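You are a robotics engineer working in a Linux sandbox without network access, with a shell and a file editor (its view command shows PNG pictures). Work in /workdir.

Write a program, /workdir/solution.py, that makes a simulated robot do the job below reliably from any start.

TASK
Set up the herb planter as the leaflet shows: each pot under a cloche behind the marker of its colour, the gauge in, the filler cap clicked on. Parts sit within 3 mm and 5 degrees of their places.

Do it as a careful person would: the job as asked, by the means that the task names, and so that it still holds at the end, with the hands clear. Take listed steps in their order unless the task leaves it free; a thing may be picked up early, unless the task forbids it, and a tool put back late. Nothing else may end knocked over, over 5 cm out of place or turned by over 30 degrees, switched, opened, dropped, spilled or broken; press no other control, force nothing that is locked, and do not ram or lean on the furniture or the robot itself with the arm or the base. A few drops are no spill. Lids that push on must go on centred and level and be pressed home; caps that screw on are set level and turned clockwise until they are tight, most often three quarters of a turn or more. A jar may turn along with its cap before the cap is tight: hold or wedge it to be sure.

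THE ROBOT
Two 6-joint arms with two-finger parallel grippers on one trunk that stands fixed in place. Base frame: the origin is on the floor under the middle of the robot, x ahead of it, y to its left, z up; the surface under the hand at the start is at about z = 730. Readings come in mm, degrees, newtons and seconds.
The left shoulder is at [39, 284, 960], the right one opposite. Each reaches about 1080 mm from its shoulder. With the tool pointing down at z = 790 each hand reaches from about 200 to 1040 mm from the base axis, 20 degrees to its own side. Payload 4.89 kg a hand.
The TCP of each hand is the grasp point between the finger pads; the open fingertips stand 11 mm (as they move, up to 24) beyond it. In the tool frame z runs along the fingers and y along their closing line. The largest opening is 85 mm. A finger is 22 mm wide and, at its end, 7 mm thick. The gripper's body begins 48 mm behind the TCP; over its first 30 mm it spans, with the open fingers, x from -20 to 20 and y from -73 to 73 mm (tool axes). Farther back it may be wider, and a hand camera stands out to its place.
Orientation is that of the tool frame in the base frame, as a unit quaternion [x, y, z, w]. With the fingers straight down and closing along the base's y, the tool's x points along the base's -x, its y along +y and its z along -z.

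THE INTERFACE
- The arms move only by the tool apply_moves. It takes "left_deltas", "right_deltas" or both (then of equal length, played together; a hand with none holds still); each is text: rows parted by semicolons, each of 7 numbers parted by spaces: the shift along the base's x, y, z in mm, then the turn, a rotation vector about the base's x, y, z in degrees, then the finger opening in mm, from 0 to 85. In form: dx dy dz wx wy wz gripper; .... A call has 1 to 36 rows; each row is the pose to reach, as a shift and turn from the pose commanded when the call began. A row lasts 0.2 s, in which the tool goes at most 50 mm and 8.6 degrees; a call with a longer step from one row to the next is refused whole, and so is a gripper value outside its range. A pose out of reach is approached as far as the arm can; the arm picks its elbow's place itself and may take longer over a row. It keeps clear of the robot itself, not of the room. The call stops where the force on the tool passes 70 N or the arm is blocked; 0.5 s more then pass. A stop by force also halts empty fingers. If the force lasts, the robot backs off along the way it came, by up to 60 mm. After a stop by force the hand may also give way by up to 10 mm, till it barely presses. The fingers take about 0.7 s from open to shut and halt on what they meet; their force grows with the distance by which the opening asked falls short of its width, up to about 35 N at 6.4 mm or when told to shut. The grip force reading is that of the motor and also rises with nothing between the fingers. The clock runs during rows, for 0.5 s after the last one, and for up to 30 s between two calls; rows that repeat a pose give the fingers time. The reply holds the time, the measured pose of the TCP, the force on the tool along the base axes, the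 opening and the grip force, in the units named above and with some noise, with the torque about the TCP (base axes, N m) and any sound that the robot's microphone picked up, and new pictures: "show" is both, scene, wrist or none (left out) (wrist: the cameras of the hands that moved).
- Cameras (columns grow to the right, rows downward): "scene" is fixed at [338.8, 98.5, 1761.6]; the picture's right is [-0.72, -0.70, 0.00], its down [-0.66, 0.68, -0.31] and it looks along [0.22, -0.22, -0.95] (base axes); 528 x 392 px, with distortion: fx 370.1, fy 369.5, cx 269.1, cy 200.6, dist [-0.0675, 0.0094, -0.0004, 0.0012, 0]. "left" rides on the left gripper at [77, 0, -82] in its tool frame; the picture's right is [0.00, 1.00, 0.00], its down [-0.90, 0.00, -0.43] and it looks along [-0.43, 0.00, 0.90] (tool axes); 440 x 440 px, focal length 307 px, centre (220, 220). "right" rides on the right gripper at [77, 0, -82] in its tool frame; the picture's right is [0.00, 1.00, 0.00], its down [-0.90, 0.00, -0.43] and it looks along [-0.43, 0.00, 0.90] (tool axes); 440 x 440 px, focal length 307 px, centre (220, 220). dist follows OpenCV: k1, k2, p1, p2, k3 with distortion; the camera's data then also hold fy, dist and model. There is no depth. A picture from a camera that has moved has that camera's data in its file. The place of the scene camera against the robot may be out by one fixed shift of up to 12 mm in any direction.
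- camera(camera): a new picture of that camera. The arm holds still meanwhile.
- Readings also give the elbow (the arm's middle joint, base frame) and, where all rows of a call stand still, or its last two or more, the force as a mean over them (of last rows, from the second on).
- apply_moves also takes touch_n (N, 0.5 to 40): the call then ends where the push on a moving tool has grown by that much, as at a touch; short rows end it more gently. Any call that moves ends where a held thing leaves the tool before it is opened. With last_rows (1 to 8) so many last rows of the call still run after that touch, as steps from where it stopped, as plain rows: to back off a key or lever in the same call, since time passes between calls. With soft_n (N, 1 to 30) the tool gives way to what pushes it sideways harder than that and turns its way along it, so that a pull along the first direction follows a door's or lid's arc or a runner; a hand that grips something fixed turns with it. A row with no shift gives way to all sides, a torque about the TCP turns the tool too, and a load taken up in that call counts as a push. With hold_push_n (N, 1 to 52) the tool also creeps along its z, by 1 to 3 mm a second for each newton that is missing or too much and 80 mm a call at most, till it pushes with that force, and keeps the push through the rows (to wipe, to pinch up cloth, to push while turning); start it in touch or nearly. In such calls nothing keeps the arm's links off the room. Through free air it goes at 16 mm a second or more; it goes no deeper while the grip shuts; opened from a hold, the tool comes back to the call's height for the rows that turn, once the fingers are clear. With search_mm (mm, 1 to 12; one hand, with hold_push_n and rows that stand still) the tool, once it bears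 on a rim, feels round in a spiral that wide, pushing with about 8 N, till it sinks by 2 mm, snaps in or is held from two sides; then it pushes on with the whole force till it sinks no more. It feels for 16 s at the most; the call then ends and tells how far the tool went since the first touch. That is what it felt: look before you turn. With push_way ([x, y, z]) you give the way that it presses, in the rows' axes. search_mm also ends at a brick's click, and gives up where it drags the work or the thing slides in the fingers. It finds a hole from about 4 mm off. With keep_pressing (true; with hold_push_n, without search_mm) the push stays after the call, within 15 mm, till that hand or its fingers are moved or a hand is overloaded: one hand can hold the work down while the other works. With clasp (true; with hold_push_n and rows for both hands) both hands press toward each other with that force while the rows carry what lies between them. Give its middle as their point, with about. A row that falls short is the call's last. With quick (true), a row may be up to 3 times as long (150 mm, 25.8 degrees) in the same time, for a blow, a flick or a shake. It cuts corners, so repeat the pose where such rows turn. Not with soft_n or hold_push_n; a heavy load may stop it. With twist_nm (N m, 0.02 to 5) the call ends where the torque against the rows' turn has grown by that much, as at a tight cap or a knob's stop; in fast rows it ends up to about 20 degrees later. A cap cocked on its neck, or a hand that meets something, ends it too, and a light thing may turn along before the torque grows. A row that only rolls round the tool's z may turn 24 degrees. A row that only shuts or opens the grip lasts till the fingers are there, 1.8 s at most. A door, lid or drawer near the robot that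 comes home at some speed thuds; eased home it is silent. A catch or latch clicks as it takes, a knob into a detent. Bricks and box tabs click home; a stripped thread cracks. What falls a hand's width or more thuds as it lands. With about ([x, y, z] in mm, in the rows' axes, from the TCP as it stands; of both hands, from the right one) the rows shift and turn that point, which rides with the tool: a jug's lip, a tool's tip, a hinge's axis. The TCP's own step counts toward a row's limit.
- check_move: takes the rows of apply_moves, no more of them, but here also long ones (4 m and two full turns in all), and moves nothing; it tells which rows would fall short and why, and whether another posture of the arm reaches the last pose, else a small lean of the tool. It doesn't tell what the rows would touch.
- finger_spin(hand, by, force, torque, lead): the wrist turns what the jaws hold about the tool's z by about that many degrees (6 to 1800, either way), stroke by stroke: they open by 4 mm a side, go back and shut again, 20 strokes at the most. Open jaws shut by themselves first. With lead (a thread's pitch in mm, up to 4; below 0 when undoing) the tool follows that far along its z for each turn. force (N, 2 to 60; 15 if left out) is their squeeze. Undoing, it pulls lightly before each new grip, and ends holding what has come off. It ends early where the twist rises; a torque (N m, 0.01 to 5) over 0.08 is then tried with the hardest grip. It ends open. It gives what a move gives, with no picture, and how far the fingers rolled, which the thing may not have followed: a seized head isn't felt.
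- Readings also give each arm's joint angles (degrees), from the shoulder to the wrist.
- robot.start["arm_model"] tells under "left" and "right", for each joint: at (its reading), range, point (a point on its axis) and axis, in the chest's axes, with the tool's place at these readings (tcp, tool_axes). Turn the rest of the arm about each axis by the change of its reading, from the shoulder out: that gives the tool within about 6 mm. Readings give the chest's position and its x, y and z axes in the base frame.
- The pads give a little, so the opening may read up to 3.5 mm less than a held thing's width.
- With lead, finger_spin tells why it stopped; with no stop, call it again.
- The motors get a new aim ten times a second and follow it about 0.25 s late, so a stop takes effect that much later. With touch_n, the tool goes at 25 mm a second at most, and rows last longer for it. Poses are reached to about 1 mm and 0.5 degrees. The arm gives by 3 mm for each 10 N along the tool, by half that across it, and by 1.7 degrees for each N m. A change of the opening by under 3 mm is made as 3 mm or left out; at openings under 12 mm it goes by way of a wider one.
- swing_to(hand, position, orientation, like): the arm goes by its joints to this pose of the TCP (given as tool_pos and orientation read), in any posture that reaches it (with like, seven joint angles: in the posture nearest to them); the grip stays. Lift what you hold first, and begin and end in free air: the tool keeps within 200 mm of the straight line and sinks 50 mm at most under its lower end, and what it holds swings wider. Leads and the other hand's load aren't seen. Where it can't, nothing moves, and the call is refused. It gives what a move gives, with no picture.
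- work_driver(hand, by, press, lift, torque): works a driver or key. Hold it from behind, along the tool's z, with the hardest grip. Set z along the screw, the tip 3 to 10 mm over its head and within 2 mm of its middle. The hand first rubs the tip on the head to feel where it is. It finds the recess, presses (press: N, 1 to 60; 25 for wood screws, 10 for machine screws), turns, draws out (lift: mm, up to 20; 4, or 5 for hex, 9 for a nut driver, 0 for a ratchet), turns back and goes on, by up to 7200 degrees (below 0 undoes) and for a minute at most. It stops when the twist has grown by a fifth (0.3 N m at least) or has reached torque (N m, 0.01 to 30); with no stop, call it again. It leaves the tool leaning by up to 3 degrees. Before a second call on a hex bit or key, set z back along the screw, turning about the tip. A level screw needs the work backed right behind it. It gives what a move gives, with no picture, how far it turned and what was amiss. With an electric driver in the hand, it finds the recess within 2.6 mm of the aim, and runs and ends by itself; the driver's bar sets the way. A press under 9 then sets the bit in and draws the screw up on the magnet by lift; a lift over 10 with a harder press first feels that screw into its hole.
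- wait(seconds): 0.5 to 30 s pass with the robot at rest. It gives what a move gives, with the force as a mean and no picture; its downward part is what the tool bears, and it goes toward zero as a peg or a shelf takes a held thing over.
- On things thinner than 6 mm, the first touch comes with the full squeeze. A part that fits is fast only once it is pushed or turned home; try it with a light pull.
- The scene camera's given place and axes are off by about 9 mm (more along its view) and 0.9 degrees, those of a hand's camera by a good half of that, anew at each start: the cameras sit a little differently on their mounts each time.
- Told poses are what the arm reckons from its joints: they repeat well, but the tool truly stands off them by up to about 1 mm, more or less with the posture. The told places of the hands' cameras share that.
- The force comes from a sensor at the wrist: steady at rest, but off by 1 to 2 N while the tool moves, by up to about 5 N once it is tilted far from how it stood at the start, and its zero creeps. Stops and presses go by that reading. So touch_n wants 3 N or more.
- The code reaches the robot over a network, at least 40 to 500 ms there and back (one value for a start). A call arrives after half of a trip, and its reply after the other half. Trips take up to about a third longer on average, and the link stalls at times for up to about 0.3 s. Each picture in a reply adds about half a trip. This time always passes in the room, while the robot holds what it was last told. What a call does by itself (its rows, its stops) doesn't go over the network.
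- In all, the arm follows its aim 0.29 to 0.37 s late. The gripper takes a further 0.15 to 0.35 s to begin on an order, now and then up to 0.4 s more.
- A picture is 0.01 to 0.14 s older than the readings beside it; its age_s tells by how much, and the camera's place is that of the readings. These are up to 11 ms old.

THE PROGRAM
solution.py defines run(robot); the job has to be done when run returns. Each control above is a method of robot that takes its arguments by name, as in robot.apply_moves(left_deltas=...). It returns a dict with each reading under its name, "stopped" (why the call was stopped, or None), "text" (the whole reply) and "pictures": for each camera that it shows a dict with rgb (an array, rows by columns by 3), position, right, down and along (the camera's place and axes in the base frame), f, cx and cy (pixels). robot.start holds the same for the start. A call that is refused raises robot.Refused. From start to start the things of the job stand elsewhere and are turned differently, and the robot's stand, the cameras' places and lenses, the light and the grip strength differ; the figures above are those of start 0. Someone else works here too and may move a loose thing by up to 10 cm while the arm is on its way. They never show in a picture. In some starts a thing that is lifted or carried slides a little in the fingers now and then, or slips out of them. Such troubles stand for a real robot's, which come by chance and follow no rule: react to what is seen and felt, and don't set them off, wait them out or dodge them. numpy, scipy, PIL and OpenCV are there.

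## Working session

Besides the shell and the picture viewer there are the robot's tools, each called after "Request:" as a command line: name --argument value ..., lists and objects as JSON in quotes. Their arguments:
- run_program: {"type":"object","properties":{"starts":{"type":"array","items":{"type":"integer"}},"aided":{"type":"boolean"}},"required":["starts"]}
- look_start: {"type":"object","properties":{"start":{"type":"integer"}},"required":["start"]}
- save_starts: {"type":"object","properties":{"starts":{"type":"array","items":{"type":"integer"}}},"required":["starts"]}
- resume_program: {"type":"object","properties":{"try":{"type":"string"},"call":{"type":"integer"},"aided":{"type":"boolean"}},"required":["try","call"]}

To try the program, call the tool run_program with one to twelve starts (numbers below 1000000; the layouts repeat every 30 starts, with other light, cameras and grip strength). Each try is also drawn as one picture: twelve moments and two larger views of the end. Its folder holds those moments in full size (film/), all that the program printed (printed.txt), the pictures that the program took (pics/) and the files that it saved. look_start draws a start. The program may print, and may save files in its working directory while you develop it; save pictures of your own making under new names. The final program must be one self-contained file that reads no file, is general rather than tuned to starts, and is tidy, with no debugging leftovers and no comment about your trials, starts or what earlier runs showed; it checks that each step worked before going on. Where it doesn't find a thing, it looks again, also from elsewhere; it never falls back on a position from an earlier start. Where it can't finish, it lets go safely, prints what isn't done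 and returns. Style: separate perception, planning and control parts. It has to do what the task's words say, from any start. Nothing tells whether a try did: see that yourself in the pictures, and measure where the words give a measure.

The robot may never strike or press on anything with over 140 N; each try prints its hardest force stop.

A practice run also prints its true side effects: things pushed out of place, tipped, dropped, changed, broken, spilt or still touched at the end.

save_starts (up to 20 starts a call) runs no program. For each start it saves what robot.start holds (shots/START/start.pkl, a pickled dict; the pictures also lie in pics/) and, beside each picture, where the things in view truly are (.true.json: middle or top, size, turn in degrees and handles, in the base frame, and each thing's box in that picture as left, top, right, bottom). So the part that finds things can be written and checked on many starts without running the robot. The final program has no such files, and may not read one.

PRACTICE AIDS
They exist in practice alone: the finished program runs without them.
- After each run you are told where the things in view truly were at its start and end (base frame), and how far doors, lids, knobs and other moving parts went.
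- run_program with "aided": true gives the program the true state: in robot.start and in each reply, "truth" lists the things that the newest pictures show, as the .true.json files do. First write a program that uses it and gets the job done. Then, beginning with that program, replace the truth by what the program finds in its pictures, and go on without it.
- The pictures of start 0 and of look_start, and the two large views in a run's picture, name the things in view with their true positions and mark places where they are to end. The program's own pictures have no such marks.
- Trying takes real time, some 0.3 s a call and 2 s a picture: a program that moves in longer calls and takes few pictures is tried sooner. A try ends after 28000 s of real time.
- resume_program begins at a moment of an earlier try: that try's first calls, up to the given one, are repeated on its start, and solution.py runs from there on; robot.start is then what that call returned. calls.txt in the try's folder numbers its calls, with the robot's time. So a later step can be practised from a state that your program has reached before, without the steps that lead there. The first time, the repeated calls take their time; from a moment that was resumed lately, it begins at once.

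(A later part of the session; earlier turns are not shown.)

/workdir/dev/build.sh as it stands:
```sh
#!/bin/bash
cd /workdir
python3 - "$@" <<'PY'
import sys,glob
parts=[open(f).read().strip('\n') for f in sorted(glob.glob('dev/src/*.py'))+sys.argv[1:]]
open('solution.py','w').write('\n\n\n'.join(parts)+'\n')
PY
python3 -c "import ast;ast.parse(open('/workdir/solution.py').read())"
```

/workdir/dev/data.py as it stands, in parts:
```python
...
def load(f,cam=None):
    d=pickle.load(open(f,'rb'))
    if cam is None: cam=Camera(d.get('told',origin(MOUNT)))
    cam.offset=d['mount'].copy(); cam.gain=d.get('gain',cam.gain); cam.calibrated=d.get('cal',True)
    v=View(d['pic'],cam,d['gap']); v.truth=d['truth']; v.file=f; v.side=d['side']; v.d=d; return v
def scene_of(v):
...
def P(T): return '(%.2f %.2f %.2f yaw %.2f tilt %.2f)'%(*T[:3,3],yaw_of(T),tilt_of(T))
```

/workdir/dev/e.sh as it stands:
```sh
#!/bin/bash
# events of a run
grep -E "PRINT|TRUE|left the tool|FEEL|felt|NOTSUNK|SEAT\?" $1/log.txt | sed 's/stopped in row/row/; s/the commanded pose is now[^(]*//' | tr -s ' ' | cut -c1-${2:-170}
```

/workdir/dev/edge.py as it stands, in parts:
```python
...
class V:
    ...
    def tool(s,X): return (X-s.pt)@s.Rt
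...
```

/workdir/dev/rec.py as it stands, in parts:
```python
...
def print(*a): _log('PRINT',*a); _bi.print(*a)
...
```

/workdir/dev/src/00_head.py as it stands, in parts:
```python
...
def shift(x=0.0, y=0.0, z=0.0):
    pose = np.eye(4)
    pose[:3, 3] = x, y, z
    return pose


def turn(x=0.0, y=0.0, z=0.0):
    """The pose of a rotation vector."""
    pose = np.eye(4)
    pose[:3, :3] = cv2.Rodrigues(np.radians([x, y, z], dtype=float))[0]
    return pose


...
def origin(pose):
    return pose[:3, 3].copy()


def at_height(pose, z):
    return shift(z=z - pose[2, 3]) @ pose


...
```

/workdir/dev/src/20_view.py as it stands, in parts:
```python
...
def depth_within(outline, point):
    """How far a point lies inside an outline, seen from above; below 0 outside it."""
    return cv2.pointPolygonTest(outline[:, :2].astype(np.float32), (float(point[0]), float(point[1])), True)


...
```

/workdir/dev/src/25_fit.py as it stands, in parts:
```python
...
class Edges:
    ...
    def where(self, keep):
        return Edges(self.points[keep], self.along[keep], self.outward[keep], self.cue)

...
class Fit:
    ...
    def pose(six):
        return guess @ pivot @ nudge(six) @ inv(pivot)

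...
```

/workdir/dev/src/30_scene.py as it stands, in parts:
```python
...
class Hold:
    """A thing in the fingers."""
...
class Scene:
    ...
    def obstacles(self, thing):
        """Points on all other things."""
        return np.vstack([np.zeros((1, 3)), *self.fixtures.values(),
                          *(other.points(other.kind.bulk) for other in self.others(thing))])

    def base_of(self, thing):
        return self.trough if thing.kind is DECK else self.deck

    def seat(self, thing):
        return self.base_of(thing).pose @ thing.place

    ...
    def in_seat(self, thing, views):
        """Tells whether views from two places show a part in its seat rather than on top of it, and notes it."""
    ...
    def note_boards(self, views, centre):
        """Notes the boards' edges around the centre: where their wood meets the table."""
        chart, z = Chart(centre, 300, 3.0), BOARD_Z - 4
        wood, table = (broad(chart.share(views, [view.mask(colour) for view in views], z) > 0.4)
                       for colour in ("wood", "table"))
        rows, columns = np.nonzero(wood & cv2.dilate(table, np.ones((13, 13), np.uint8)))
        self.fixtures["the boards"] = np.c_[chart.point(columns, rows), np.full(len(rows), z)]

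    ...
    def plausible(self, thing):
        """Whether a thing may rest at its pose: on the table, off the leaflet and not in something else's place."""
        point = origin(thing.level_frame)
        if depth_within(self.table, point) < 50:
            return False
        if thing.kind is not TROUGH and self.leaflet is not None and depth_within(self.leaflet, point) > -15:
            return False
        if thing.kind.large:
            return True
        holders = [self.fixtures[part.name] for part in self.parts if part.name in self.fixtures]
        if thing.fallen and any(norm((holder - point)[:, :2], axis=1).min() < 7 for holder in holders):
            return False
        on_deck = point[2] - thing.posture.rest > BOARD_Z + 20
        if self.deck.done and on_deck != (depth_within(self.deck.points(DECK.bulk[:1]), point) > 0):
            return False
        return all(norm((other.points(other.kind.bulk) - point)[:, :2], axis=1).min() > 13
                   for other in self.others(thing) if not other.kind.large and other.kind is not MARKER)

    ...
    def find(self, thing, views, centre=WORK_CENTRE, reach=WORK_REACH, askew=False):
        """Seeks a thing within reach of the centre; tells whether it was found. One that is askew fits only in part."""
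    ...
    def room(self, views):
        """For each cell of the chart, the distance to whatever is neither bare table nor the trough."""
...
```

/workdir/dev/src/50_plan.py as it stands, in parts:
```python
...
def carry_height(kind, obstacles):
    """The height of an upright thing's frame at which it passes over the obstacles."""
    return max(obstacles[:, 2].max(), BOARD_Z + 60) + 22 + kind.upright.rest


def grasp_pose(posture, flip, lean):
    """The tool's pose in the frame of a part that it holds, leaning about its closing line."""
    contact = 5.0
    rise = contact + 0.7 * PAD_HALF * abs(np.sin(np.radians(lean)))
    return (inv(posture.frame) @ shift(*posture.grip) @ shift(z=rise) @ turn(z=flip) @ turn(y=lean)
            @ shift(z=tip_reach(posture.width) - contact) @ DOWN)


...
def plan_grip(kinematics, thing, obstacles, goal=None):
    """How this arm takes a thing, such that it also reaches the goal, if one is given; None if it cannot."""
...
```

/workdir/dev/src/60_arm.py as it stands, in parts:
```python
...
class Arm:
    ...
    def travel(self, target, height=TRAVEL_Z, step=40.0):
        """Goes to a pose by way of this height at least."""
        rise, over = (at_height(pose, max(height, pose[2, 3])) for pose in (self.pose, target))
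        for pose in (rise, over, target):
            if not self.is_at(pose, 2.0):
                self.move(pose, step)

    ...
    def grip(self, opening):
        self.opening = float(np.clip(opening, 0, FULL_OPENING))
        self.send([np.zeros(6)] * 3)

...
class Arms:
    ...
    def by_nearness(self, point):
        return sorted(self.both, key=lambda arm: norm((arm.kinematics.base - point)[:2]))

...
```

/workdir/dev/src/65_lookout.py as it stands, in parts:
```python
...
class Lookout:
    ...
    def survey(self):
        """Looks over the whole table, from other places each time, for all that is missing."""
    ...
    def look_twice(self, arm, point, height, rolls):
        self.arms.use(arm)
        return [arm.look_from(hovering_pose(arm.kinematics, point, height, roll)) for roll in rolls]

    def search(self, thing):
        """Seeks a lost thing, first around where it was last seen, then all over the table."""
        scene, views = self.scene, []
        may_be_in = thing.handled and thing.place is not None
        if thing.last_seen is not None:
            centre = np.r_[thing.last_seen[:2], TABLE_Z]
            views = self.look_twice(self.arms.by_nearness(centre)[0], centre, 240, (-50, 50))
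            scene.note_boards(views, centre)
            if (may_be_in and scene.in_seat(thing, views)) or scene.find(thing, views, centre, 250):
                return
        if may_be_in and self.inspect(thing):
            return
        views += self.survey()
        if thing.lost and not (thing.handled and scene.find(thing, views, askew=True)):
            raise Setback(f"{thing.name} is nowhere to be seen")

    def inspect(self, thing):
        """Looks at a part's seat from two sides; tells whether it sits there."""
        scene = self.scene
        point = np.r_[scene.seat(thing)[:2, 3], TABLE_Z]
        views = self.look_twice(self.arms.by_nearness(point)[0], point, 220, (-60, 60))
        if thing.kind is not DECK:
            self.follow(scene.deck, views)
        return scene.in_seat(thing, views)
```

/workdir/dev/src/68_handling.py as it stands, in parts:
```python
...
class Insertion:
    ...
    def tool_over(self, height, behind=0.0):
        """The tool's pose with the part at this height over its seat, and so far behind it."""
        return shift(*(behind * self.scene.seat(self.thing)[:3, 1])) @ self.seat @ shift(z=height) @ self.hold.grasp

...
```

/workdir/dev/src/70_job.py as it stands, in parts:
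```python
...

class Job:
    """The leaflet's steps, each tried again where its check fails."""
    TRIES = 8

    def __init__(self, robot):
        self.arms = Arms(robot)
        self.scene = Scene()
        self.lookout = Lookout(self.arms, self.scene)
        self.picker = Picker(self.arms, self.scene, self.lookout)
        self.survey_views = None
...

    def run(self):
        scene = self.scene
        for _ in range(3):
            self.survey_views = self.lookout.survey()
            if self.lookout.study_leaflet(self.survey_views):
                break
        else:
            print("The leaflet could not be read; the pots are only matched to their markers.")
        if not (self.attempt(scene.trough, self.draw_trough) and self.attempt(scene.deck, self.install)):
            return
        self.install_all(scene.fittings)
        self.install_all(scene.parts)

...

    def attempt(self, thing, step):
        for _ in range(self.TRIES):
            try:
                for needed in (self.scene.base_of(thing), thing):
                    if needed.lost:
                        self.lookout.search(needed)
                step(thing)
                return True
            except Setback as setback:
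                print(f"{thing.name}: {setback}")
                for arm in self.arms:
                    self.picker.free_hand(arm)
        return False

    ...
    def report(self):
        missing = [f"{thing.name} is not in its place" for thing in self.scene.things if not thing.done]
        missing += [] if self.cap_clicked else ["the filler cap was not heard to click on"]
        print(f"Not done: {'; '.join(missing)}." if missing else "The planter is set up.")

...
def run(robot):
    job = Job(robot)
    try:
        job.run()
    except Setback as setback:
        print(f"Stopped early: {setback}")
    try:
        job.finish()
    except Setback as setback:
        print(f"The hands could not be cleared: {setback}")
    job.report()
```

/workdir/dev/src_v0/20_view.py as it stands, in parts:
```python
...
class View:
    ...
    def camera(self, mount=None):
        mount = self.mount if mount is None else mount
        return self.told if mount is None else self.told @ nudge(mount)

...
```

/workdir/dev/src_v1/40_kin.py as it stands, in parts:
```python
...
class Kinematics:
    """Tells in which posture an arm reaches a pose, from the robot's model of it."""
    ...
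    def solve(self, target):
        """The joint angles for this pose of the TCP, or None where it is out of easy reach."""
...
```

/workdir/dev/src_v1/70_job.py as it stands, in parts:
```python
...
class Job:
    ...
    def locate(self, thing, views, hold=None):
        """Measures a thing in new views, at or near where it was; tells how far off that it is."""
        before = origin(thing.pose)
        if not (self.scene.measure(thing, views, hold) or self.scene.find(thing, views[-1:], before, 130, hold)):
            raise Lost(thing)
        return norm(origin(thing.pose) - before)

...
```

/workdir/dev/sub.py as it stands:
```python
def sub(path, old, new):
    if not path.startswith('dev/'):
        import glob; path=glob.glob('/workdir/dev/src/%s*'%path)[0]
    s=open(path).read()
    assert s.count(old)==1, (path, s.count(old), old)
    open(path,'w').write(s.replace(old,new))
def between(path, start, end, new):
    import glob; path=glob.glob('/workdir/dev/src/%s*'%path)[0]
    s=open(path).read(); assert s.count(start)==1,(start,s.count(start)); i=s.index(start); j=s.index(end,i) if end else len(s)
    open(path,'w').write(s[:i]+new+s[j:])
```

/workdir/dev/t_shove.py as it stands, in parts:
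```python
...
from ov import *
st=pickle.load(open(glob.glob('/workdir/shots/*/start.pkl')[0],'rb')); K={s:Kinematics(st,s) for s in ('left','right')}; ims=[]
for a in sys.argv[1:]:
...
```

Request:
resume_program --try "025_start55" --call 733 --aided true

```text
start 55: the program ran to its end; ended at 1571 s after 13 calls; force stops 0; side effects: pl gauge is still touched; picture: runs/026_start55/film.png
truly, at the start (base frame, mm): planter trough middle [644.0, -164.0, 759.0], turned 154.0 degrees; planter deck middle [745.0, 50.0, 753.0], turned 0.0 degrees; red basil pot middle [856.0, -455.0, 768.0], turned 20.0 degrees; red basil marker middle [673.0, 172.0, 759.0], turned 0.0 degrees; cloche middle [650.0, -555.0, 778.0], turned -90.0 degrees; yellow chives pot middle [650.0, -445.0, 768.0], turned -90.0 degrees; yellow chives marker middle [718.0, 172.0, 759.0], turned 0.0 degrees; cloche middle [745.0, -555.0, 778.0], turned -90.0 degrees; blue parsley pot middle [736.0, -455.0, 768.0], turned 131.0 degrees; blue parsley marker middle [628.0, 172.0, 759.0], turned 0.0 degrees; cloche middle [840.0, -555.0, 778.0], turned -90.0 degrees; water gauge middle [785.0, 172.0, 783.0], turned -90.0 degrees; filler cap middle [843.0, 170.0, 748.0], turned 109.0 degrees; planter deck board middle [745.0, 100.0, 750.0], turned -90.0 degrees
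truly, at the end (base frame, mm): planter trough middle [436.0, -17.0, 759.0], turned 94.0 degrees; planter deck middle [436.0, -17.0, 794.0], turned -86.0 degrees; cloche middle [650.0, -555.0, 778.0], turned -90.0 degrees; yellow chives pot middle [445.0, -1.0, 778.0], turned 35.0 degrees; cloche middle [745.0, -555.0, 778.0], turned -90.0 degrees; blue parsley pot middle [451.0, -77.0, 778.0], turned -91.0 degrees; blue parsley marker middle [399.0, -80.0, 811.0], turned -87.0 degrees; cloche middle [840.0, -555.0, 778.0], turned -90.0 degrees; water gauge middle [424.0, -136.0, 789.0], turned 145.0 degrees; filler cap middle [466.0, -133.0, 801.0], turned 15.0 degrees; planter deck board middle [745.0, 99.0, 750.0], turned -90.0 degrees; herb pot board middle [745.0, -500.0, 735.0], turned -90.0 degrees
{'left_tool_pos': [425.3, -136.4, 883.5], 'left_contact_force': [0.4, 0.9, -0.1], 'left_torque': [-0.14, 0.06, 0.01], 'left_finger_gap': 13.6, 'left_finger_force': 25.8} None None
[('r deck', [436.0, -17.0, 794.0], -86.0, 0), (' gauge', [424.0, -136.0, 839.0], 145.0, 0)]
{'left_tool_pos': [425.4, -136.5, 878.3], 'left_contact_force': [0.3, 0.6, 0.1], 'left_torque': [-0.1, 0.06, 0.0], 'left_finger_gap': 13.6, 'left_finger_force': 26.2} None None
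{'left_tool_pos': [425.2, -136.4, 873.7], 'left_contact_force': [0.1, 0.5, -0.1], 'left_torque': [-0.08, 0.02, 0.01], 'left_finger_gap': 13.6, 'left_finger_force': 25.3} None None
{'left_tool_pos': [425.2, -136.3, 868.3], 'left_contact_force': [0.7, 0.1, -0.1], 'left_torque': [-0.01, 0.12, 0.01], 'left_finger_gap': 13.6, 'left_finger_force': 25.3} None None
{'left_tool_pos': [425.2, -136.4, 863.1], 'left_contact_force': [0.5, 0.2, -0.1], 'left_torque': [-0.03, 0.08, 0.0], 'left_finger_gap': 13.6, 'left_finger_force': 25.8} None None
{'left_tool_pos': [425.1, -136.5, 858.2], 'left_contact_force': [0.4, 0.6, 0.1], 'left_torque': [-0.09, 0.06, 0.02], 'left_finger_gap': 13.6, 'left_finger_force': 25.5} None None
{'left_tool_pos': [425.0, -136.4, 853.3], 'left_contact_force': [0.8, 0.5, 0.2], 'left_torque': [-0.07, 0.11, 0.01], 'left_finger_gap': 13.6, 'left_finger_force': 26.1} None None
{'left_tool_pos': [425.1, -136.5, 848.5], 'left_contact_force': [0.6, 0.6, 0.0], 'left_torque': [-0.11, 0.08, 0.01], 'left_finger_gap': 13.6, 'left_finger_force': 25.8} None None
{'left_tool_pos': [425.1, -136.5, 843.5], 'left_contact_force': [0.7, 0.6, -0.1], 'left_torque': [-0.12, 0.1, 0.01], 'left_finger_gap': 13.6, 'left_finger_force': 26.1} None None
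{'left_tool_pos': [425.0, -136.4, 838.4], 'left_contact_force': [0.6, 0.2, 0.0], 'left_torque': [-0.05, 0.09, 0.01], 'left_finger_gap': 13.6, 'left_finger_force': 25.5} None None
{'left_tool_pos': [425.1, -136.3, 833.2], 'left_contact_force': [0.3, 0.6, 0.2], 'left_torque': [-0.1, 0.05, 0.01], 'left_finger_gap': 13.6, 'left_finger_force': 25.9} None None
{'left_tool_pos': [425.1, -136.4, 832.8], 'left_contact_force': [0.1, 0.4, 0.8], 'left_torque': [-0.1, 0.02, 0.01], 'left_finger_gap': 13.6, 'left_finger_force': 25.5} stopped in row 2 (left hand): the force on the tool changed by as much as was asked; the commanded pose now lies on the row's line, as far along as the tool got None
[('r deck', [436.0, -17.0, 794.0], -86.0, 0), (' gauge', [424.0, -136.0, 789.0], 145.0, 0)]
```

```bash
cd /workdir && cat > solution.py <<'E'
def run(robot):
    print(robot.start['text'][:900])
    o=robot.camera(camera='left')
    print([(t['name'][-6:],t['centre'],t['yaw'],t['tilt']) for t in o['truth']])
    o=robot.camera(camera='scene')
    print([(t['name'][-10:],t['centre'],t['yaw'],t['tilt']) for t in o['truth']])
E
```

```text
(no output)
```

Request:
resume_program --try "025_start55" --call 734 --aided true

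```text
start 55: the program ran to its end; ended at 1560 s after 2 calls; force stops 0; side effects: pl tab basil on the floor; pl gauge is still touched; picture: runs/027_start55/film.png
truly, at the start (base frame, mm): planter trough middle [644.0, -164.0, 759.0], turned 154.0 degrees; planter deck middle [745.0, 50.0, 753.0], turned 0.0 degrees; red basil pot middle [856.0, -455.0, 768.0], turned 20.0 degrees; red basil marker middle [673.0, 172.0, 759.0], turned 0.0 degrees; cloche middle [650.0, -555.0, 778.0], turned -90.0 degrees; yellow chives pot middle [650.0, -445.0, 768.0], turned -90.0 degrees; yellow chives marker middle [718.0, 172.0, 759.0], turned 0.0 degrees; cloche middle [745.0, -555.0, 778.0], turned -90.0 degrees; blue parsley pot middle [736.0, -455.0, 768.0], turned 131.0 degrees; blue parsley marker middle [628.0, 172.0, 759.0], turned 0.0 degrees; cloche middle [840.0, -555.0, 778.0], turned -90.0 degrees; water gauge middle [785.0, 172.0, 783.0], turned -90.0 degrees; filler cap middle [843.0, 170.0, 748.0], turned 109.0 degrees; planter deck board middle [745.0, 100.0, 750.0], turned -90.0 degrees
truly, at the end (base frame, mm): planter trough middle [434.0, -16.0, 759.0], turned 93.0 degrees; planter deck middle [407.0, -19.0, 801.0], turned -72.0 degrees; red basil pot middle [395.0, 98.0, 821.0], turned 28.0 degrees; cloche middle [650.0, -555.0, 778.0], turned -90.0 degrees; yellow chives marker middle [825.0, -46.0, 731.0], turned 73.0 degrees; cloche middle [745.0, -555.0, 778.0], turned -90.0 degrees; blue parsley pot middle [606.0, 139.0, 764.0], turned 51.0 degrees; blue parsley marker middle [845.0, 44.0, 741.0], turned 167.0 degrees; cloche middle [840.0, -555.0, 778.0], turned -90.0 degrees; water gauge middle [425.0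, -137.0, 809.0], turned 145.0 degrees; filler cap middle [464.0, -124.0, 804.0], turned 27.0 degrees; planter deck board middle [745.0, 99.0, 750.0], turned -90.0 degrees; herb pot board middle [745.0, -500.0, 735.0], turned -90.0 degrees
time: 1559.4
left_tool_pos: [424.5, -136.2, 839.2]
left_orientation: [0.227, 0.974, 0.0, -0.001]
left_contact_force: [1.2, 0.3, -0.2]
left_torque: [-0.09, 0.16, -0.01]
left_finger_gap: 17.6
left_finger_force: 25.8
left_joint angles: [45.1, 33.7, 0.0, 92.6, 126.2, 90.0, 18.9]
left_elbow: [220.9, 247.9, 1314.0]
right_tool_pos: [420.3, -570.5, 1019.5]
right_orientation: [-0.001, 1.0, 0.0, 0.001]
right_contact_force: [0.3, 1.4, 0.4]
right_torque: [-0.2, 0.04, 0.01]
right_finger_gap: 85.3
right_finger_force: 0.0
right_joint angles: [-42.8, -15.0, 0.0, 121.2, 106.2, 89.9, -42.9]
right_elbow: [-16.1, -339.9, 1370.1]
left joints allow a turn about the tool's z of: [190.0, -150.0]
chest position: [0.0, -0.1, 960.0]
chest axes: [[1.0, 0.0, -0.0001], [0.0, 1.0, 0.0], [0.0001, 0.0, 1.0]]
heard: thud, thud, thud
stopped in row 20 (left hand): the force on the tool changed by as much as was asked; the
[('trough', [434.0, -16.0, 759.0], 93.0, 0), ('r deck', [407.0, -19.0, 801.0], -72.0, 4), ('cloche', [650.0, -555.0, 778.0], -90.0, 0), ('es pot', [412.0, 5.0, 810.0], 123.0, 40), ('cloche', [745.0, -555.0, 778.0], -90.0, 0), ('cloche', [840.0, -555.0, 778.0], -90.0, 0), (' gauge', [425.0, -137.0, 809.0], 145.0, 9), ('er cap', [464.0, -124.0, 804.0], 27.0, 4), (' board', [745.0, 99.0, 750.0], -90.0, 0), (' board', [745.0, -500.0, 735.0], -90.0, 0)]
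[('ter trough', [434.0, -16.0, 759.0], 93.0, 0), ('anter deck', [407.0, -19.0, 801.0], -72.0, 4), (' basil pot', [395.0, 98.0, 821.0], 28.0, 74), ('cloche', [650.0, -555.0, 778.0], -90.0, 0), ('ves marker', [825.0, -46.0, 731.0], 73.0, 90), ('cloche', [745.0, -555.0, 778.0], -90.0, 0), ('arsley pot', [606.0, 139.0, 764.0], 51.0, 77), ('ley marker', [845.0, 44.0, 741.0], 167.0, 90), ('cloche', [840.0, -555.0, 778.0], -90.0, 0), ('ater gauge', [425.0, -137.0, 809.0], 145.0, 9), ('filler cap', [464.0, -124.0, 804.0], 27.0, 4), ('deck board', [745.0, 99.0, 750.0], -90.0, 0), (' pot board', [745.0, -500.0, 735.0], -90.0, 0)]
```

```bash
cd /workdir && echo "gauge sinkings:"; grep -h "sunk the gauge" runs/*/log.txt | wc -l; grep "NOTSUNK the gauge" runs/*/log.txt | cut -c1-140; echo "multi thuds:"; grep "thud, thud, thud" runs/*/log.txt | cut -c1-150 | head; echo; grep -n "cloche 3" runs/025_start57/log.txt | grep -E "=====|PRINT" | head -4; dev/e.sh runs/025_start57 170 | grep -A6 "cloche 3: it slipped" | head -12
```

```text
gauge sinkings:
62
multi thuds:
runs/025_start55/log.txt:[734 1559s]    STOP stopped in row 20 (left hand): the force on the tool changed by as much as was asked; the commanded pose 
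runs/025_start55/log.txt:[735 1562s]      thud, thud, thud, thud (423.5 -136.0 831.6 yaw -26.2 tilt 0.2) [-3.4  0.5  4.7] gap 17.6

667:[856 1561s] ===== cloche 3 install
678:[873 1589s] PRINT cloche 3: it slipped out of the fingers
695:[903 1645s] PRINT cloche 3: cloche 3 is nowhere to be seen
711:[929 1698s] PRINT cloche 3: cloche 3 is nowhere to be seen
[873 1589s] PRINT cloche 3: it slipped out of the fingers
[878 1597s] TRUE cloche [405.0, -339.0, 759.0] yaw 18.0 tilt 124
[880 1601s] SEAT? cloche 3 [184, 185] [ 7.5 -4. -1. ] [0. 0. 0.] 0.46/23/0.5 err [ 1.9 -84. -1. ]
[884 1611s] SEAT? cloche 3 [186, 187] [-0.2 0.2 -0.2] [-0. 0. -0.] 0.10/10/0.4 err [ 5.4 -75.7 -0.2]
[903 1645s] PRINT cloche 3: cloche 3 is nowhere to be seen
[907 1656s] SEAT? cloche 3 [196, 197] [ 7.2 -4.4 -1. ] [0. 0. 0.] 0.46/23/0.5 err [ 1.5 -83.6 -1. ]
[911 1666s] SEAT? cloche 3 [198, 199] [-1.6 0.2 -1.5] [-0. -0. -0.] 0.09/9/0.4 err [ 5.3 -74.2 -1.6]
```

```bash
cd /workdir && sed -n 667,712p runs/025_start57/log.txt | cut -c1-190; cat dev/data.py; python3 - <<'E'
import pickle,numpy as np,cv2
ims=[]
for n in (183,184,185,194):
    d=pickle.load(open(f'runs/025_start57/v{n:03d}.pkl','rb'))
    ims.append(d['pic']['rgb'][:,:,::-1])
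cv2.imwrite('/tmp/a.png',np.vstack([np.hstack(ims[:2]),np.hstack(ims[2:])]))
E
```

```text
[856 1561s] ===== cloche 3 install
[858 1566s] look v180 right (793.5 -598.3 929.5 yaw -14.8 tilt 0.2) gap 85.2
[858 1566s]    fit cloche 3 p0 [180] (793.7 -598.3 740.0 yaw -15.0 tilt 0.0) 0.94/46/0.2 err [-0.3  0.7 -0. ]
[860 1569s] look v181 right (793.3 -598.1 885.1 yaw -15.3 tilt 0.4) gap 41.7
[860 1569s]    fit cloche 3 p0 [181] (793.6 -598.5 740.0 yaw -15.0 tilt 0.0) 0.98/48/0.1 err [-0.4  0.5 -0. ]
[860 1569s]    fit cloche 3 p0 [180, 181] (793.6 -598.4 740.0 yaw -15.0 tilt 0.0) 0.96/94/0.1 err [-0.4  0.6 -0. ]
[868 1579s] look v182 right (794.2 -598.4 829.9 yaw -15.3 tilt 0.3) gap 41.7
[868 1579s]    fit cloche 3 p0 [182] (793.8 -598.6 740.0 yaw -15.0 tilt 0.0) 0.96/48/0.1 err [-0.2  0.4  0. ]
[870 1581s] look v183 right (794.3 -598.4 829.9 yaw -15.4 tilt 0.2) gap 17.7
[870 1581s]    bias cloche 3 change [-0.1 -0.   0.6] [-0. -0.  0.] 0.97/28/0.1 GRASP err [-0.3  0.7 -0. ] tilt 0
[873 1589s]    STOP stopped in row 15 (right hand): the held thing left the tool; the commanded pose is now the measured one thud (488.3 -285.7 959.9 yaw -88.2 tilt 0.3) [ 0.3 -0.1  0.6] gap
[873 1589s] PRINT cloche 3: it slipped out of the fingers
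[878 1597s] look v184 right (488.3 -285.6 970.1 yaw -32.6 tilt 0.1) gap 85.2
[878 1597s]    TRUE cloche [405.0, -339.0, 759.0] yaw 18.0 tilt 124
[880 1601s] look v185 right (488.5 -285.4 969.6 yaw 67.6 tilt 0.2) gap 85.2
[880 1601s]    SEAT? cloche 3 [184, 185] [ 7.5 -4.  -1. ] [0. 0. 0.] 0.46/23/0.5 err [  1.9 -84.   -1. ]
[882 1606s] look v186 right (497.1 -74.6 950.2 yaw -21.8 tilt 0.2) gap 85.2
[884 1611s] look v187 right (497.3 -75.4 950.0 yaw 98.2 tilt 0.2) gap 85.2
[884 1611s]    fit the deck p0 [186, 187] (482.3 -16.0 792.0 yaw -85.3 tilt 0.0) 0.89/477/0.1 err [-0.7  0.   0.5] yaw -0.3
[884 1611s]    SEAT? cloche 3 [186, 187] [-0.2  0.2 -0.2] [-0.  0. -0.] 0.10/10/0.4 err [  5.4 -75.7  -0.2]
[887 1619s] look v188 left (440.5 140.2 1069.5 yaw -0.1 tilt 0.2) gap 85.2
[889 1622s] look v189 left (739.6 139.8 1069.9 yaw -0.0 tilt 11.9) gap 85.2
[891 1625s] look v190 left (719.9 -129.7 1069.9 yaw 0.1 tilt 12.1) gap 85.2
[893 1628s] look v191 left (440.0 -129.5 1070.7 yaw 0.1 tilt 0.3) gap 85.2
[897 1636s] look v192 right (440.0 -680.1 1069.8 yaw -0.3 tilt 0.1) gap 85.2
[899 1639s] look v193 right (740.1 -679.6 1069.4 yaw -0.2 tilt 11.9) gap 85.2
[901 1642s] look v194 right (720.0 -399.8 1070.5 yaw 0.2 tilt 11.9) gap 85.2
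[903 1645s] look v195 right (440.6 -400.5 1069.8 yaw 0.1 tilt 0.4) gap 85.2
[903 1645s] PRINT cloche 3: cloche 3 is nowhere to be seen
[905 1652s] look v196 right (487.8 -285.1 970.5 yaw -32.5 tilt 0.4) gap 85.2
[907 1656s] look v197 right (488.1 -285.5 970.1 yaw 67.2 tilt 0.1) gap 85.2
[907 1656s]    SEAT? cloche 3 [196, 197] [ 7.2 -4.4 -1. ] [0. 0. 0.] 0.46/23/0.5 err [  1.5 -83.6  -1. ]
[909 1661s] look v198 right (497.7 -75.3 949.4 yaw -21.4 tilt 0.2) gap 85.2
[911 1666s] look v199 right (496.9 -75.2 949.9 yaw 98.0 tilt 0.1) gap 85.2
[911 1666s]    fit the deck p0 [198, 199] (482.3 -15.8 792.0 yaw -85.3 tilt 0.0) 0.88/473/0.1 err [-0.7  0.2  0.5] yaw -0.3
[911 1666s]    SEAT? cloche 3 [198, 199] [-1.6  0.2 -1.5] [-0. -0. -0.] 0.09/9/0.4 err [  5.3 -74.2  -1.6]
[914 1673s] look v200 left (289.5 340.4 1069.3 yaw -0.5 tilt 0.2) gap 85.2
[916 1676s] look v201 left (591.0 340.0 1070.1 yaw 0.1 tilt 11.8) gap 85.2
[918 1679s] look v202 left (569.9 69.2 1070.4 yaw 0.1 tilt 12.3) gap 85.2
[920 1682s] look v203 left (289.8 71.1 1070.0 yaw -0.1 tilt 0.4) gap 85.2
[923 1688s] look v204 right (289.5 -480.0 1069.8 yaw -0.0 tilt 0.3) gap 85.2
[925 1692s] look v205 right (589.9 -479.9 1069.8 yaw -0.1 tilt 12.2) gap 85.2
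[927 1694s] look v206 right (569.6 -199.9 1070.8 yaw 0.4 tilt 12.2) gap 85.2
[929 1698s] look v207 right (289.9 -200.9 1069.4 yaw -0.1 tilt 0.1) gap 85.2
[929 1698s] PRINT cloche 3: cloche 3 is nowhere to be seen
[931 1704s] look v208 right (489.1 -285.2 969.7 yaw -32.6 tilt 0.2) gap 85.2
import pickle,glob,json,sys,numpy as np,cv2
sys.path.insert(0,'/workdir')
from solution import *
def truth_pose(t):
    n=t['name']; T=shift(t['centre'][0],t['centre'][1],t['foot_top_z'][0])@turn(z=t['yaw'])
    if n=='planter deck': T=T@shift(z=11)
    return T
def load(f,cam=None):
    d=pickle.load(open(f,'rb'))
    if cam is None: cam=Camera(d.get('told',origin(MOUNT)))
    cam.offset=d['mount'].copy(); cam.gain=d.get('gain',cam.gain); cam.calibrated=d.get('cal',True)
    v=View(d['pic'],cam,d['gap']); v.truth=d['truth']; v.file=f; v.side=d['side']; v.d=d; return v
def scene_of(v):
    s=Scene()
    for t in s.things:
        for e in v.d['things']:
            if e[0]==t.name:
                t.pose,t.done=e[1:3]; t.posture=t.kind.upright
                if len(e)>3: t.posture=[t.kind.upright,*t.kind.fallen][e[3] or 0]; t.handled=e[4]
    if 'maps' in v.d: s.table,s.leaflet,s.fixtures=v.d['maps']
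    return s
def P(T): return '(%.2f %.2f %.2f yaw %.2f tilt %.2f)'%(*T[:3,3],yaw_of(T),tilt_of(T))
```

View /tmp/a.png

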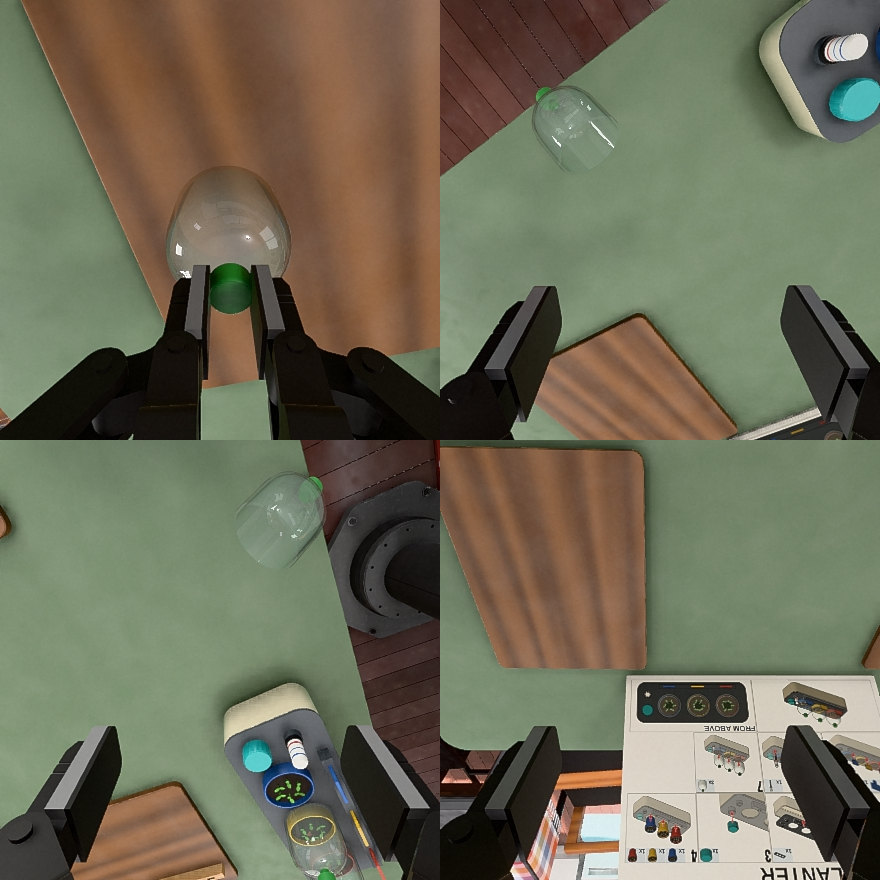

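```bash
cd /workdir && python3 - <<'E'
import glob,re
for f in sorted(glob.glob('runs/02[0-5]_*/log.txt')+glob.glob('runs/01[5-9]_*/log.txt')):
    L=open(f).read().split('\n')
    for i,l in enumerate(L):
        if 'PRINT' in l and 'slipped' in l and not any('DROPPED' in x for x in L[max(0,i-3):i]):
            st=[x for x in L[max(0,i-2):i] if 'STOP' in x or 'thud' in x]
            pos=re.search(r'\(([-\d. ]+) yaw',st[-1].split('measured one')[-1]).group(1) if st else '?'
            tr=[x for x in L[i:i+8] if 'TRUE' in x and 'trough' not in x]
            print(f[5:16],l.split('PRINT')[1].split(':')[0][:18],'|',pos,'|',tr[0].split('TRUE')[1][-46:] if tr else '')
E
```

```text
015_start13  the filler cap | 882.4 64.5 876.7 | r cap [977.0, 54.0, 748.0] yaw -165.0 tilt 180
015_start13  cloche 1 | 748.6 -603.2 944.2 | cloche [753.0, -597.0, 778.0] yaw -93.0 tilt 0
015_start13  cloche 1 | 752.4 -595.9 852.1 | 
015_start13  cloche 2 | 936.4 -603.2 980.7 | cloche [917.0, -563.0, 778.0] yaw -93.0 tilt 0
015_start13  cloche 2 | 915.9 -562.1 852.6 | 
015_start13  the filler cap | 879.4 9.6 969.2 | er cap [866.0, 7.0, 748.0] yaw -120.0 tilt 180
019_start3/  the blue marker | 656.8 -42.3 930.0 |  marker [784.0, 82.0, 731.0] yaw -92.0 tilt 90
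020_start16  the red pot | 736.7 -353.4 913.5 | il pot [736.0, -333.0, 768.0] yaw -85.0 tilt 0
020_start16  the red pot | 736.7 -353.4 913.5 | il pot [736.0, -333.0, 768.0] yaw -85.0 tilt 0
020_start16  the red pot | 583.8 -120.9 913.2 | sil pot [507.0, 38.0, 754.0] yaw -62.0 tilt 78
020_start19  the blue marker | 727.4 73.6 816.9 | 
020_start19  the blue marker | 727.2 72.6 815.8 | 
020_start19  cloche 1 | 730.5 -524.1 943.5 | cloche [738.0, -571.0, 778.0] yaw -85.0 tilt 0
020_start21  the yellow marker | 614.8 14.3 894.3 |  marker [614.0, 22.0, 731.0] yaw -32.0 tilt 90
020_start21  cloche 1 | 672.2 -344.7 943.5 | cloche [688.0, -396.0, 778.0] yaw -77.0 tilt 0
021_start19  the blue marker | 669.4 -1.7 894.8 | marker [619.0, 28.0, 731.0] yaw -110.0 tilt 90
021_start27  the blue pot | 795.5 -489.7 838.3 | cloche [794.0, -604.0, 778.0] yaw -91.0 tilt 0
021_start27  cloche 1 | 671.0 -361.0 943.6 | loche [624.0, -77.0, 758.0] yaw 173.0 tilt 123
021_start27  cloche 2 | 888.5 -600.5 980.9 | 
021_start30  cloche 3 | 634.8 -368.1 980.7 | loche [654.0, -183.0, 759.0] yaw 78.0 tilt 124
021_start30  cloche 3 | 655.2 -169.5 817.0 | loche [654.0, -215.0, 759.0] yaw 63.0 tilt 124
021_start34  the filler cap | 886.8 223.4 876.2 | er cap [869.0, 227.0, 748.0] yaw -100.0 tilt 0
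021_start34  the filler cap | 638.8 -178.3 876.9 | er cap [682.0, -221.0, 738.0] yaw -18.0 tilt 0
021_start34  cloche 3 | 872.4 -529.8 964.0 | cloche [872.0, -520.0, 778.0] yaw -87.0 tilt 0
022_start40  the blue pot | 708.5 -334.8 912.8 |  pot [754.0, -393.0, 764.0] yaw -142.0 tilt 78
022_start47  the yellow pot | 635.5 -446.4 913.7 |  pot [679.0, -580.0, 764.0] yaw -121.0 tilt 78
022_start47  the yellow pot | 633.0 -120.4 929.8 | s pot [455.0, -242.0, 754.0] yaw -24.0 tilt 78
022_start48  the deck | 795.1 -93.3 886.8 | 
022_start48  the red pot | 664.5 -31.1 914.4 | l pot [589.0, -24.0, 754.0] yaw -161.0 tilt 78
022_start48  the yellow pot | 700.4 -545.9 910.2 | es pot [684.0, -535.0, 768.0] yaw -89.0 tilt 0
022_start48  the blue pot | 795.6 -545.1 912.2 | y pot [871.0, -504.0, 764.0] yaw 133.0 tilt 78
023_start19  the yellow pot | 752.0 -531.8 837.9 | 
023_start19  cloche 2 | 716.4 -188.2 979.3 | loche [800.0, -383.0, 759.0] yaw 96.0 tilt 124
023_start19  cloche 2 | 805.0 -395.6 923.5 | loche [760.0, -318.0, 759.0] yaw 78.0 tilt 124
023_start47  the deck | 734.3 -49.2 801.5 | 
023_start47  the yellow marker | 562.6 7.3 894.4 |  marker [575.0, 10.0, 731.0] yaw -40.0 tilt 90
023_start48  cloche 2 | 708.4 -332.8 979.5 | loche [747.0, -528.0, 769.0] yaw 93.0 tilt 124
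023_start53  the deck | 743.0 -68.5 886.6 | ter deck [753.0, -58.0, 753.0] yaw -5.0 tilt 0
023_start53  the red marker | 672.3 96.4 812.6 | 
023_start54  the red marker | 604.4 127.4 891.4 | marker [624.0, 132.0, 741.0] yaw -25.0 tilt 90
023_start54  the yellow marker | 732.1 165.1 816.9 | 
023_start54  the yellow marker | 650.7 100.3 895.0 |  marker [659.0, 94.0, 741.0] yaw -39.0 tilt 90
023_start54  cloche 1 | 618.8 -317.5 943.1 | che [636.0, -127.0, 759.0] yaw -178.0 tilt 124
023_start57  cloche 3 | 748.1 -462.3 979.6 | cloche [765.0, -501.0, 778.0] yaw -85.0 tilt 0
024_start50  the red marker | 623.3 122.3 817.2 | 
024_start50  cloche 1 | 784.4 -602.2 863.4 | 
024_start57  the blue pot | 691.5 -254.7 913.3 | 
024_start57  the blue pot | 651.5 -125.4 929.6 | cloche [692.0, -585.0, 778.0] yaw -94.0 tilt 0
024_start57  the blue pot | 688.2 -146.9 914.6 |  pot [596.0, -173.0, 754.0] yaw -128.0 tilt 78
025_start50  the filler cap | 651.9 59.0 960.3 | ller cap [696.0, 72.0, 748.0] yaw 110.0 tilt 0
025_start50  the red pot | 786.5 -492.2 832.2 | 
025_start50  cloche 1 | 522.8 -56.8 848.7 | 
025_start57  cloche 3 | 488.3 -285.7 959.9 | loche [405.0, -339.0, 759.0] yaw 18.0 tilt 124
```

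```bash
cd /workdir && python3 - <<'E'
import glob,re
for f in sorted(glob.glob('runs/02[0-3]_*/log.txt')):
    L=open(f).read().split('\n'); cur=None; trouble=False
    for i,l in enumerate(L):
        if '=====' in l: cur=l.split('=====')[1].strip(); trouble=False
        if 'PRINT' in l and ('slipped' in l or 'seat' in l): trouble=True
        if 'TRUE' in l and not trouble and not ('trough' in l and ('trough' in cur)):
            print(f[5:16],cur,'|',l.split('TRUE')[1][:60])
E
```

```text
020_start15 the red marker install |  red basil marker [407.0, 74.0, 812.0] yaw -90.0 tilt 0
020_start15 the yellow marker install |  yellow chives marker [407.0, -3.0, 812.0] yaw -90.0 tilt 0
020_start15 the blue marker install |  blue parsley marker [407.0, -78.0, 812.0] yaw -90.0 tilt 0
020_start21 the red marker install |  red basil marker [448.0, 11.0, 812.0] yaw -90.0 tilt 0
020_start22 cloche 2 install |  cloche [698.0, -594.0, 778.0] yaw -90.0 tilt 0
020_start24 the yellow pot install |  yellow chives pot [675.0, -492.0, 768.0] yaw 57.0 tilt 0
020_start25 cloche 3 install |  cloche [823.0, -502.0, 778.0] yaw -87.0 tilt 0
021_start27 the red marker install |  red basil marker [458.0, 72.0, 812.0] yaw -90.0 tilt 0
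021_start28 the yellow marker install |  yellow chives marker [319.0, 0.0, 812.0] yaw -89.0 tilt 0
021_start30 cloche 3 install |  cloche [719.0, -549.0, 778.0] yaw -84.0 tilt 0
021_start31 the red marker install |  red basil marker [459.0, 70.0, 812.0] yaw -91.0 tilt 0
021_start33 the red marker install |  red basil marker [459.0, 79.0, 827.0] yaw -90.0 tilt 0
021_start34 the blue marker install |  blue parsley marker [458.0, -139.0, 812.0] yaw -90.0 tilt 0
021_start34 cloche 2 install |  cloche [772.0, -536.0, 778.0] yaw -94.0 tilt 0
021_start36 the red marker install |  red basil marker [509.0, 74.0, 812.0] yaw -90.0 tilt 0
021_start37 the blue marker install |  blue parsley marker [378.0, -78.0, 812.0] yaw -91.0 tilt 0
021_start37 cloche 1 install |  cloche [757.0, -524.0, 778.0] yaw -92.0 tilt 0
021_start38 the filler cap install |  filler cap [745.0, 185.0, 748.0] yaw -86.0 tilt 0
022_start40 the yellow marker install |  yellow chives marker [379.0, -2.0, 812.0] yaw -90.0 tilt 0
022_start41 the yellow pot install |  yellow chives pot [780.0, -542.0, 768.0] yaw -88.0 tilt 0
022_start42 the blue marker install |  blue parsley marker [394.0, -79.0, 812.0] yaw -90.0 tilt 0
022_start44 the blue marker install |  blue parsley marker [397.0, -79.0, 812.0] yaw -90.0 tilt 0
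022_start44 cloche 2 install |  cloche [737.0, -587.0, 778.0] yaw -97.0 tilt 0
022_start45 the red pot install |  red basil pot [808.0, -475.0, 768.0] yaw -95.0 tilt 0
022_start45 the red marker install |  red basil marker [408.0, 71.0, 812.0] yaw -90.0 tilt 0
022_start45 the yellow marker install |  yellow chives marker [408.0, -5.0, 812.0] yaw -90.0 tilt 0
022_start46 the red marker install |  red basil marker [328.0, 12.0, 812.0] yaw -90.0 tilt 0
022_start46 the yellow marker install |  yellow chives marker [327.0, -64.0, 812.0] yaw -91.0 tilt 0
022_start47 the yellow pot install |  yellow chives pot [652.0, -562.0, 768.0] yaw -98.0 tilt 0
022_start47 the yellow pot install |  yellow chives pot [686.0, -577.0, 764.0] yaw -147.0 tilt 78
022_start48 the red pot install |  red basil pot [618.0, 30.0, 754.0] yaw -167.0 tilt 78
022_start48 the red pot install |  red basil pot [589.0, 82.0, 754.0] yaw -169.0 tilt 78
022_start48 the red pot install |  red basil pot [592.0, 143.0, 754.0] yaw -169.0 tilt 78
022_start48 the red pot install |  red basil pot [624.0, 138.0, 754.0] yaw -156.0 tilt 78
022_start49 the red pot install |  red basil pot [890.0, -608.0, 768.0] yaw -89.0 tilt 0
022_start49 the yellow marker install |  yellow chives marker [508.0, -4.0, 812.0] yaw -91.0 tilt 0
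023_start47 the deck install |  planter deck [734.0, -8.0, 753.0] yaw 1.0 tilt 0
023_start47 the blue marker install |  blue parsley marker [398.0, -86.0, 812.0] yaw -91.0 tilt 0
023_start52 the yellow marker install |  yellow chives marker [458.0, -5.0, 812.0] yaw -89.0 tilt 0
```

```bash
cd /workdir && cat dev/sub.py && python3 - <<'E'
import sys; sys.path.insert(0,'dev')
from sub import *
sub('30','''        if depth_within(self.table, point) < 50:
''','''        if depth_within(self.table, point) < (-10 if thing.handled else 50):
''')
sub('50','''def grasp_pose(posture, flip, lean):''','''def low_way(hold, start, goal, obstacles):
    """The tool's pose up to which a part is carried low toward a goal, short of whatever stands higher."""
    points = np.linspace(origin(start), origin(goal @ inv(hold.grasp)), 24)
    part_reach = 25 + abs(np.vstack(hold.thing.kind.bulk)[:, :2]).max()
    knuckles = hold.posture.grip[2] + 25
    apart = norm(obstacles[:, :2] - points[:, None, :2], axis=2)
    tops = np.where(apart < part_reach, obstacles[:, 2], np.where(apart < 120, obstacles[:, 2] - knuckles, 0)).max(1)
    height = max(start[2, 3], tops[:10].max() + 20)
    end = points[np.maximum.accumulate(tops) + 19 < height][-1]
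    return shift(*(np.r_[end[:2], height] - points[-1])) @ goal


def grasp_pose(posture, flip, lean):''')
sub('68','''    def run(self):
        if not self.thing.kind.large:
            self.go(self.tool_over(self.high, behind=110))
''','''    def carry(self):
        """Brings a small part to behind the planter, low over the table as far as there is room."""
        arm, behind = self.arm, self.tool_over(self.high, behind=110)
        low = low_way(self.hold, arm.held_pose, behind, self.scene.obstacles(self.thing))
        if low[2, 3] < behind[2, 3] - 15 and arm.kinematics.solve(low) is not None:
            arm.travel(low, low[2, 3], 25.0)
        self.go(behind)

    def run(self):
        if not self.thing.kind.large:
            self.carry()
''')
between('65','''    def search(self, thing):''','''    def inspect(self, thing):''','''    def search(self, thing):
        """Seeks a lost thing, first around where it was last seen, then all over the table; tells whether it is found."""
        scene, views = self.scene, []
        may_be_in = thing.handled and thing.place is not None
        if thing.last_seen is not None:
            centre = np.r_[thing.last_seen[:2], TABLE_Z]
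            views = self.look_twice(self.arms.by_nearness(centre)[0], centre, 240, (-50, 50))
            scene.note_boards(views, centre)
            if (may_be_in and scene.in_seat(thing, views)) or scene.find(thing, views, centre, 250):
                return True
        if may_be_in and self.inspect(thing):
            return True
        views += self.survey()
        return not thing.lost or (thing.handled and scene.find(thing, views, askew=True))

''')
E
sed -n '/def search/,/def inspect/p' dev/src/65_lookout.py | head -5; grep -n "def inspect" dev/src/65_lookout.py
```

```text
def sub(path, old, new):
    if not path.startswith('dev/'):
        import glob; path=glob.glob('/workdir/dev/src/%s*'%path)[0]
    s=open(path).read()
    assert s.count(old)==1, (path, s.count(old), old)
    open(path,'w').write(s.replace(old,new))
def between(path, start, end, new):
    import glob; path=glob.glob('/workdir/dev/src/%s*'%path)[0]
    s=open(path).read(); assert s.count(start)==1,(start,s.count(start)); i=s.index(start); j=s.index(end,i) if end else len(s)
    open(path,'w').write(s[:i]+new+s[j:])
    def search(self, thing):
        """Seeks a lost thing, first around where it was last seen, then all over the table; tells whether it is found."""
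        scene, views = self.scene, []
        may_be_in = thing.handled and thing.place is not None
        if thing.last_seen is not None:
86:    def inspect(self, thing):
```

```bash
cd /workdir && python3 - <<'E'
import sys; sys.path.insert(0,'dev')
from sub import *
sub('65','''"""Seeks a lost thing, first around where it was last seen, then all over the table; tells whether it is found."""''',
 '''"""Seeks a lost thing where it was last seen, then all over the table; tells whether it is found."""''')
sub('70','''class Job:
''','''class Impasse(Exception):
    """The job cannot go on; the message tells why."""


class Job:
''')
sub('70','''    def attempt(self, thing, step):
        for _ in range(self.TRIES):
            try:
                for needed in (self.scene.base_of(thing), thing):
                    if needed.lost:
                        self.lookout.search(needed)
                step(thing)
''','''    def locate(self, thing):
        """Tells whether it is known where a thing is, after three searches at most."""
        if not thing.lost or any(self.lookout.search(thing) for _ in range(3)):
            return True
        if thing.kind.large:
            raise Impasse(f"{thing.name} is not seen where it can be used")
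        print(f"{thing.name} is nowhere to be seen")
        return False

    def attempt(self, thing, step):
        for _ in range(self.TRIES):
            try:
                if not (self.locate(self.scene.base_of(thing)) and self.locate(thing)):
                    return False
                step(thing)
''')
sub('70','''for thing in self.scene.things if not thing.done]''','''for thing in self.scene.things
                   if thing.lost or not thing.done]''')
sub('70','''        job.run()
    except Setback as setback:
        print(f"Stopped early: {setback}")''','''        job.run()
    except (Setback, Impasse) as reason:
        print(f"Stopped early: {reason}")''')
E
dev/build.sh && cat > /tmp/t1.py <<'E'
import sys; sys.path.insert(0,'/workdir/dev')
from data import *
vs=[load('runs/025_start57/v%03d.pkl'%n) for n in (184,185)]
s=scene_of(vs[-1]); th=s.cloches[2]; th.handled=True
print(s.find(th,vs,(488,-286),250), th.pose is not None and (P(th.pose), depth_within(s.table,origin(th.level_frame))))
print([t for t in vs[0].truth if t['name']=='cloche'][0])
st=pickle.load(open(glob.glob('shots/*/start.pkl')[0],'rb'))
for side in ('right','left'):
    k=Kinematics(st,side); g=plan_grip(k,th,s.obstacles(th)); print(side, g and (g.opening,P(th.pose@turn(z=g.spin)@g.grasp@DOWN)))
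# low way for recorded holds
import re
L=open('runs/023_start55/log.txt').read().split('\n')
for i,l in enumerate(L):
    if ' bias ' in l:
        n=int(re.search(r'v(\d+)',L[i-1]).group(1)); v=load('runs/023_start55/v%03d.pkl'%n); s=scene_of(v)
        name,grasp=v.d['hold'][:2]; th=[t for t in s.things if t.name==name][0]
        hold=Hold(th,th.kind.upright,None,grasp,grasp); start=shift(z=34)@v.tool@inv(grasp); ob=s.obstacles(th); seat=s.seat(th)
        high=carry_height(th.kind,ob); behind=shift(*(110*seat[:3,1]))@at_height(seat,high)@grasp
        low=low_way(hold,start,behind,ob)
        print(name,origin(start).round(),'->',origin(low@inv(grasp)).round(),'behind',origin(behind@inv(grasp)).round())
E
python3 /tmp/t1.py
```

```text
True ('(434.18 -328.54 780.20 yaw -71.69 tilt 124.00)', 3.30419921875)
{'name': 'cloche', 'centre': [486.0, 76.0, 830.0], 'size': [65.0, 65.0, 76.0], 'yaw': -78.0, 'tilt': 0, 'foot_top_z': [792.0, 868.0]}
right (85.0, '(417.23 -334.15 777.97 yaw 18.31 tilt 0.00)')
left (85.0, '(417.23 -334.15 777.97 yaw 18.31 tilt 0.00)')
the filler cap [843. 169. 774.] -> [ 582. -137.  847.] behind [ 582. -137.  849.]
the red pot [ 857. -455.  774.] -> [570.  73. 774.] behind [570.  73. 849.]
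the yellow pot [ 651. -445.  774.] -> [570.  -4. 774.] behind [570.  -4. 849.]
the blue pot [ 737. -455.  774.] -> [570. -80. 774.] behind [570. -80. 849.]
the red marker [673. 171. 775.] -> [552.  94. 804.] behind [519.  73. 850.]
the yellow marker [718. 171. 775.] -> [553.  26. 804.] behind [519.  -5. 853.]
the blue marker [629. 171. 775.] -> [552.  -4. 783.] behind [518. -80. 853.]
the gauge [786. 171. 774.] -> [ 540. -137.  790.] behind [ 540. -137.  852.]
cloche 1 [ 650. -555.  774.] -> [571.  72. 774.] behind [571.  72. 854.]
cloche 2 [ 745. -556.  774.] -> [578. -28. 774.] behind [570.  -4. 890.]
cloche 3 [ 841. -555.  774.] -> [ 582. -100.  774.] behind [570. -80. 890.]
```

```bash
cd /workdir && dev/build.sh dev/rec.py && rm -rf runs/00* runs/01[0-4]* && echo ok
```

```text
ok
```

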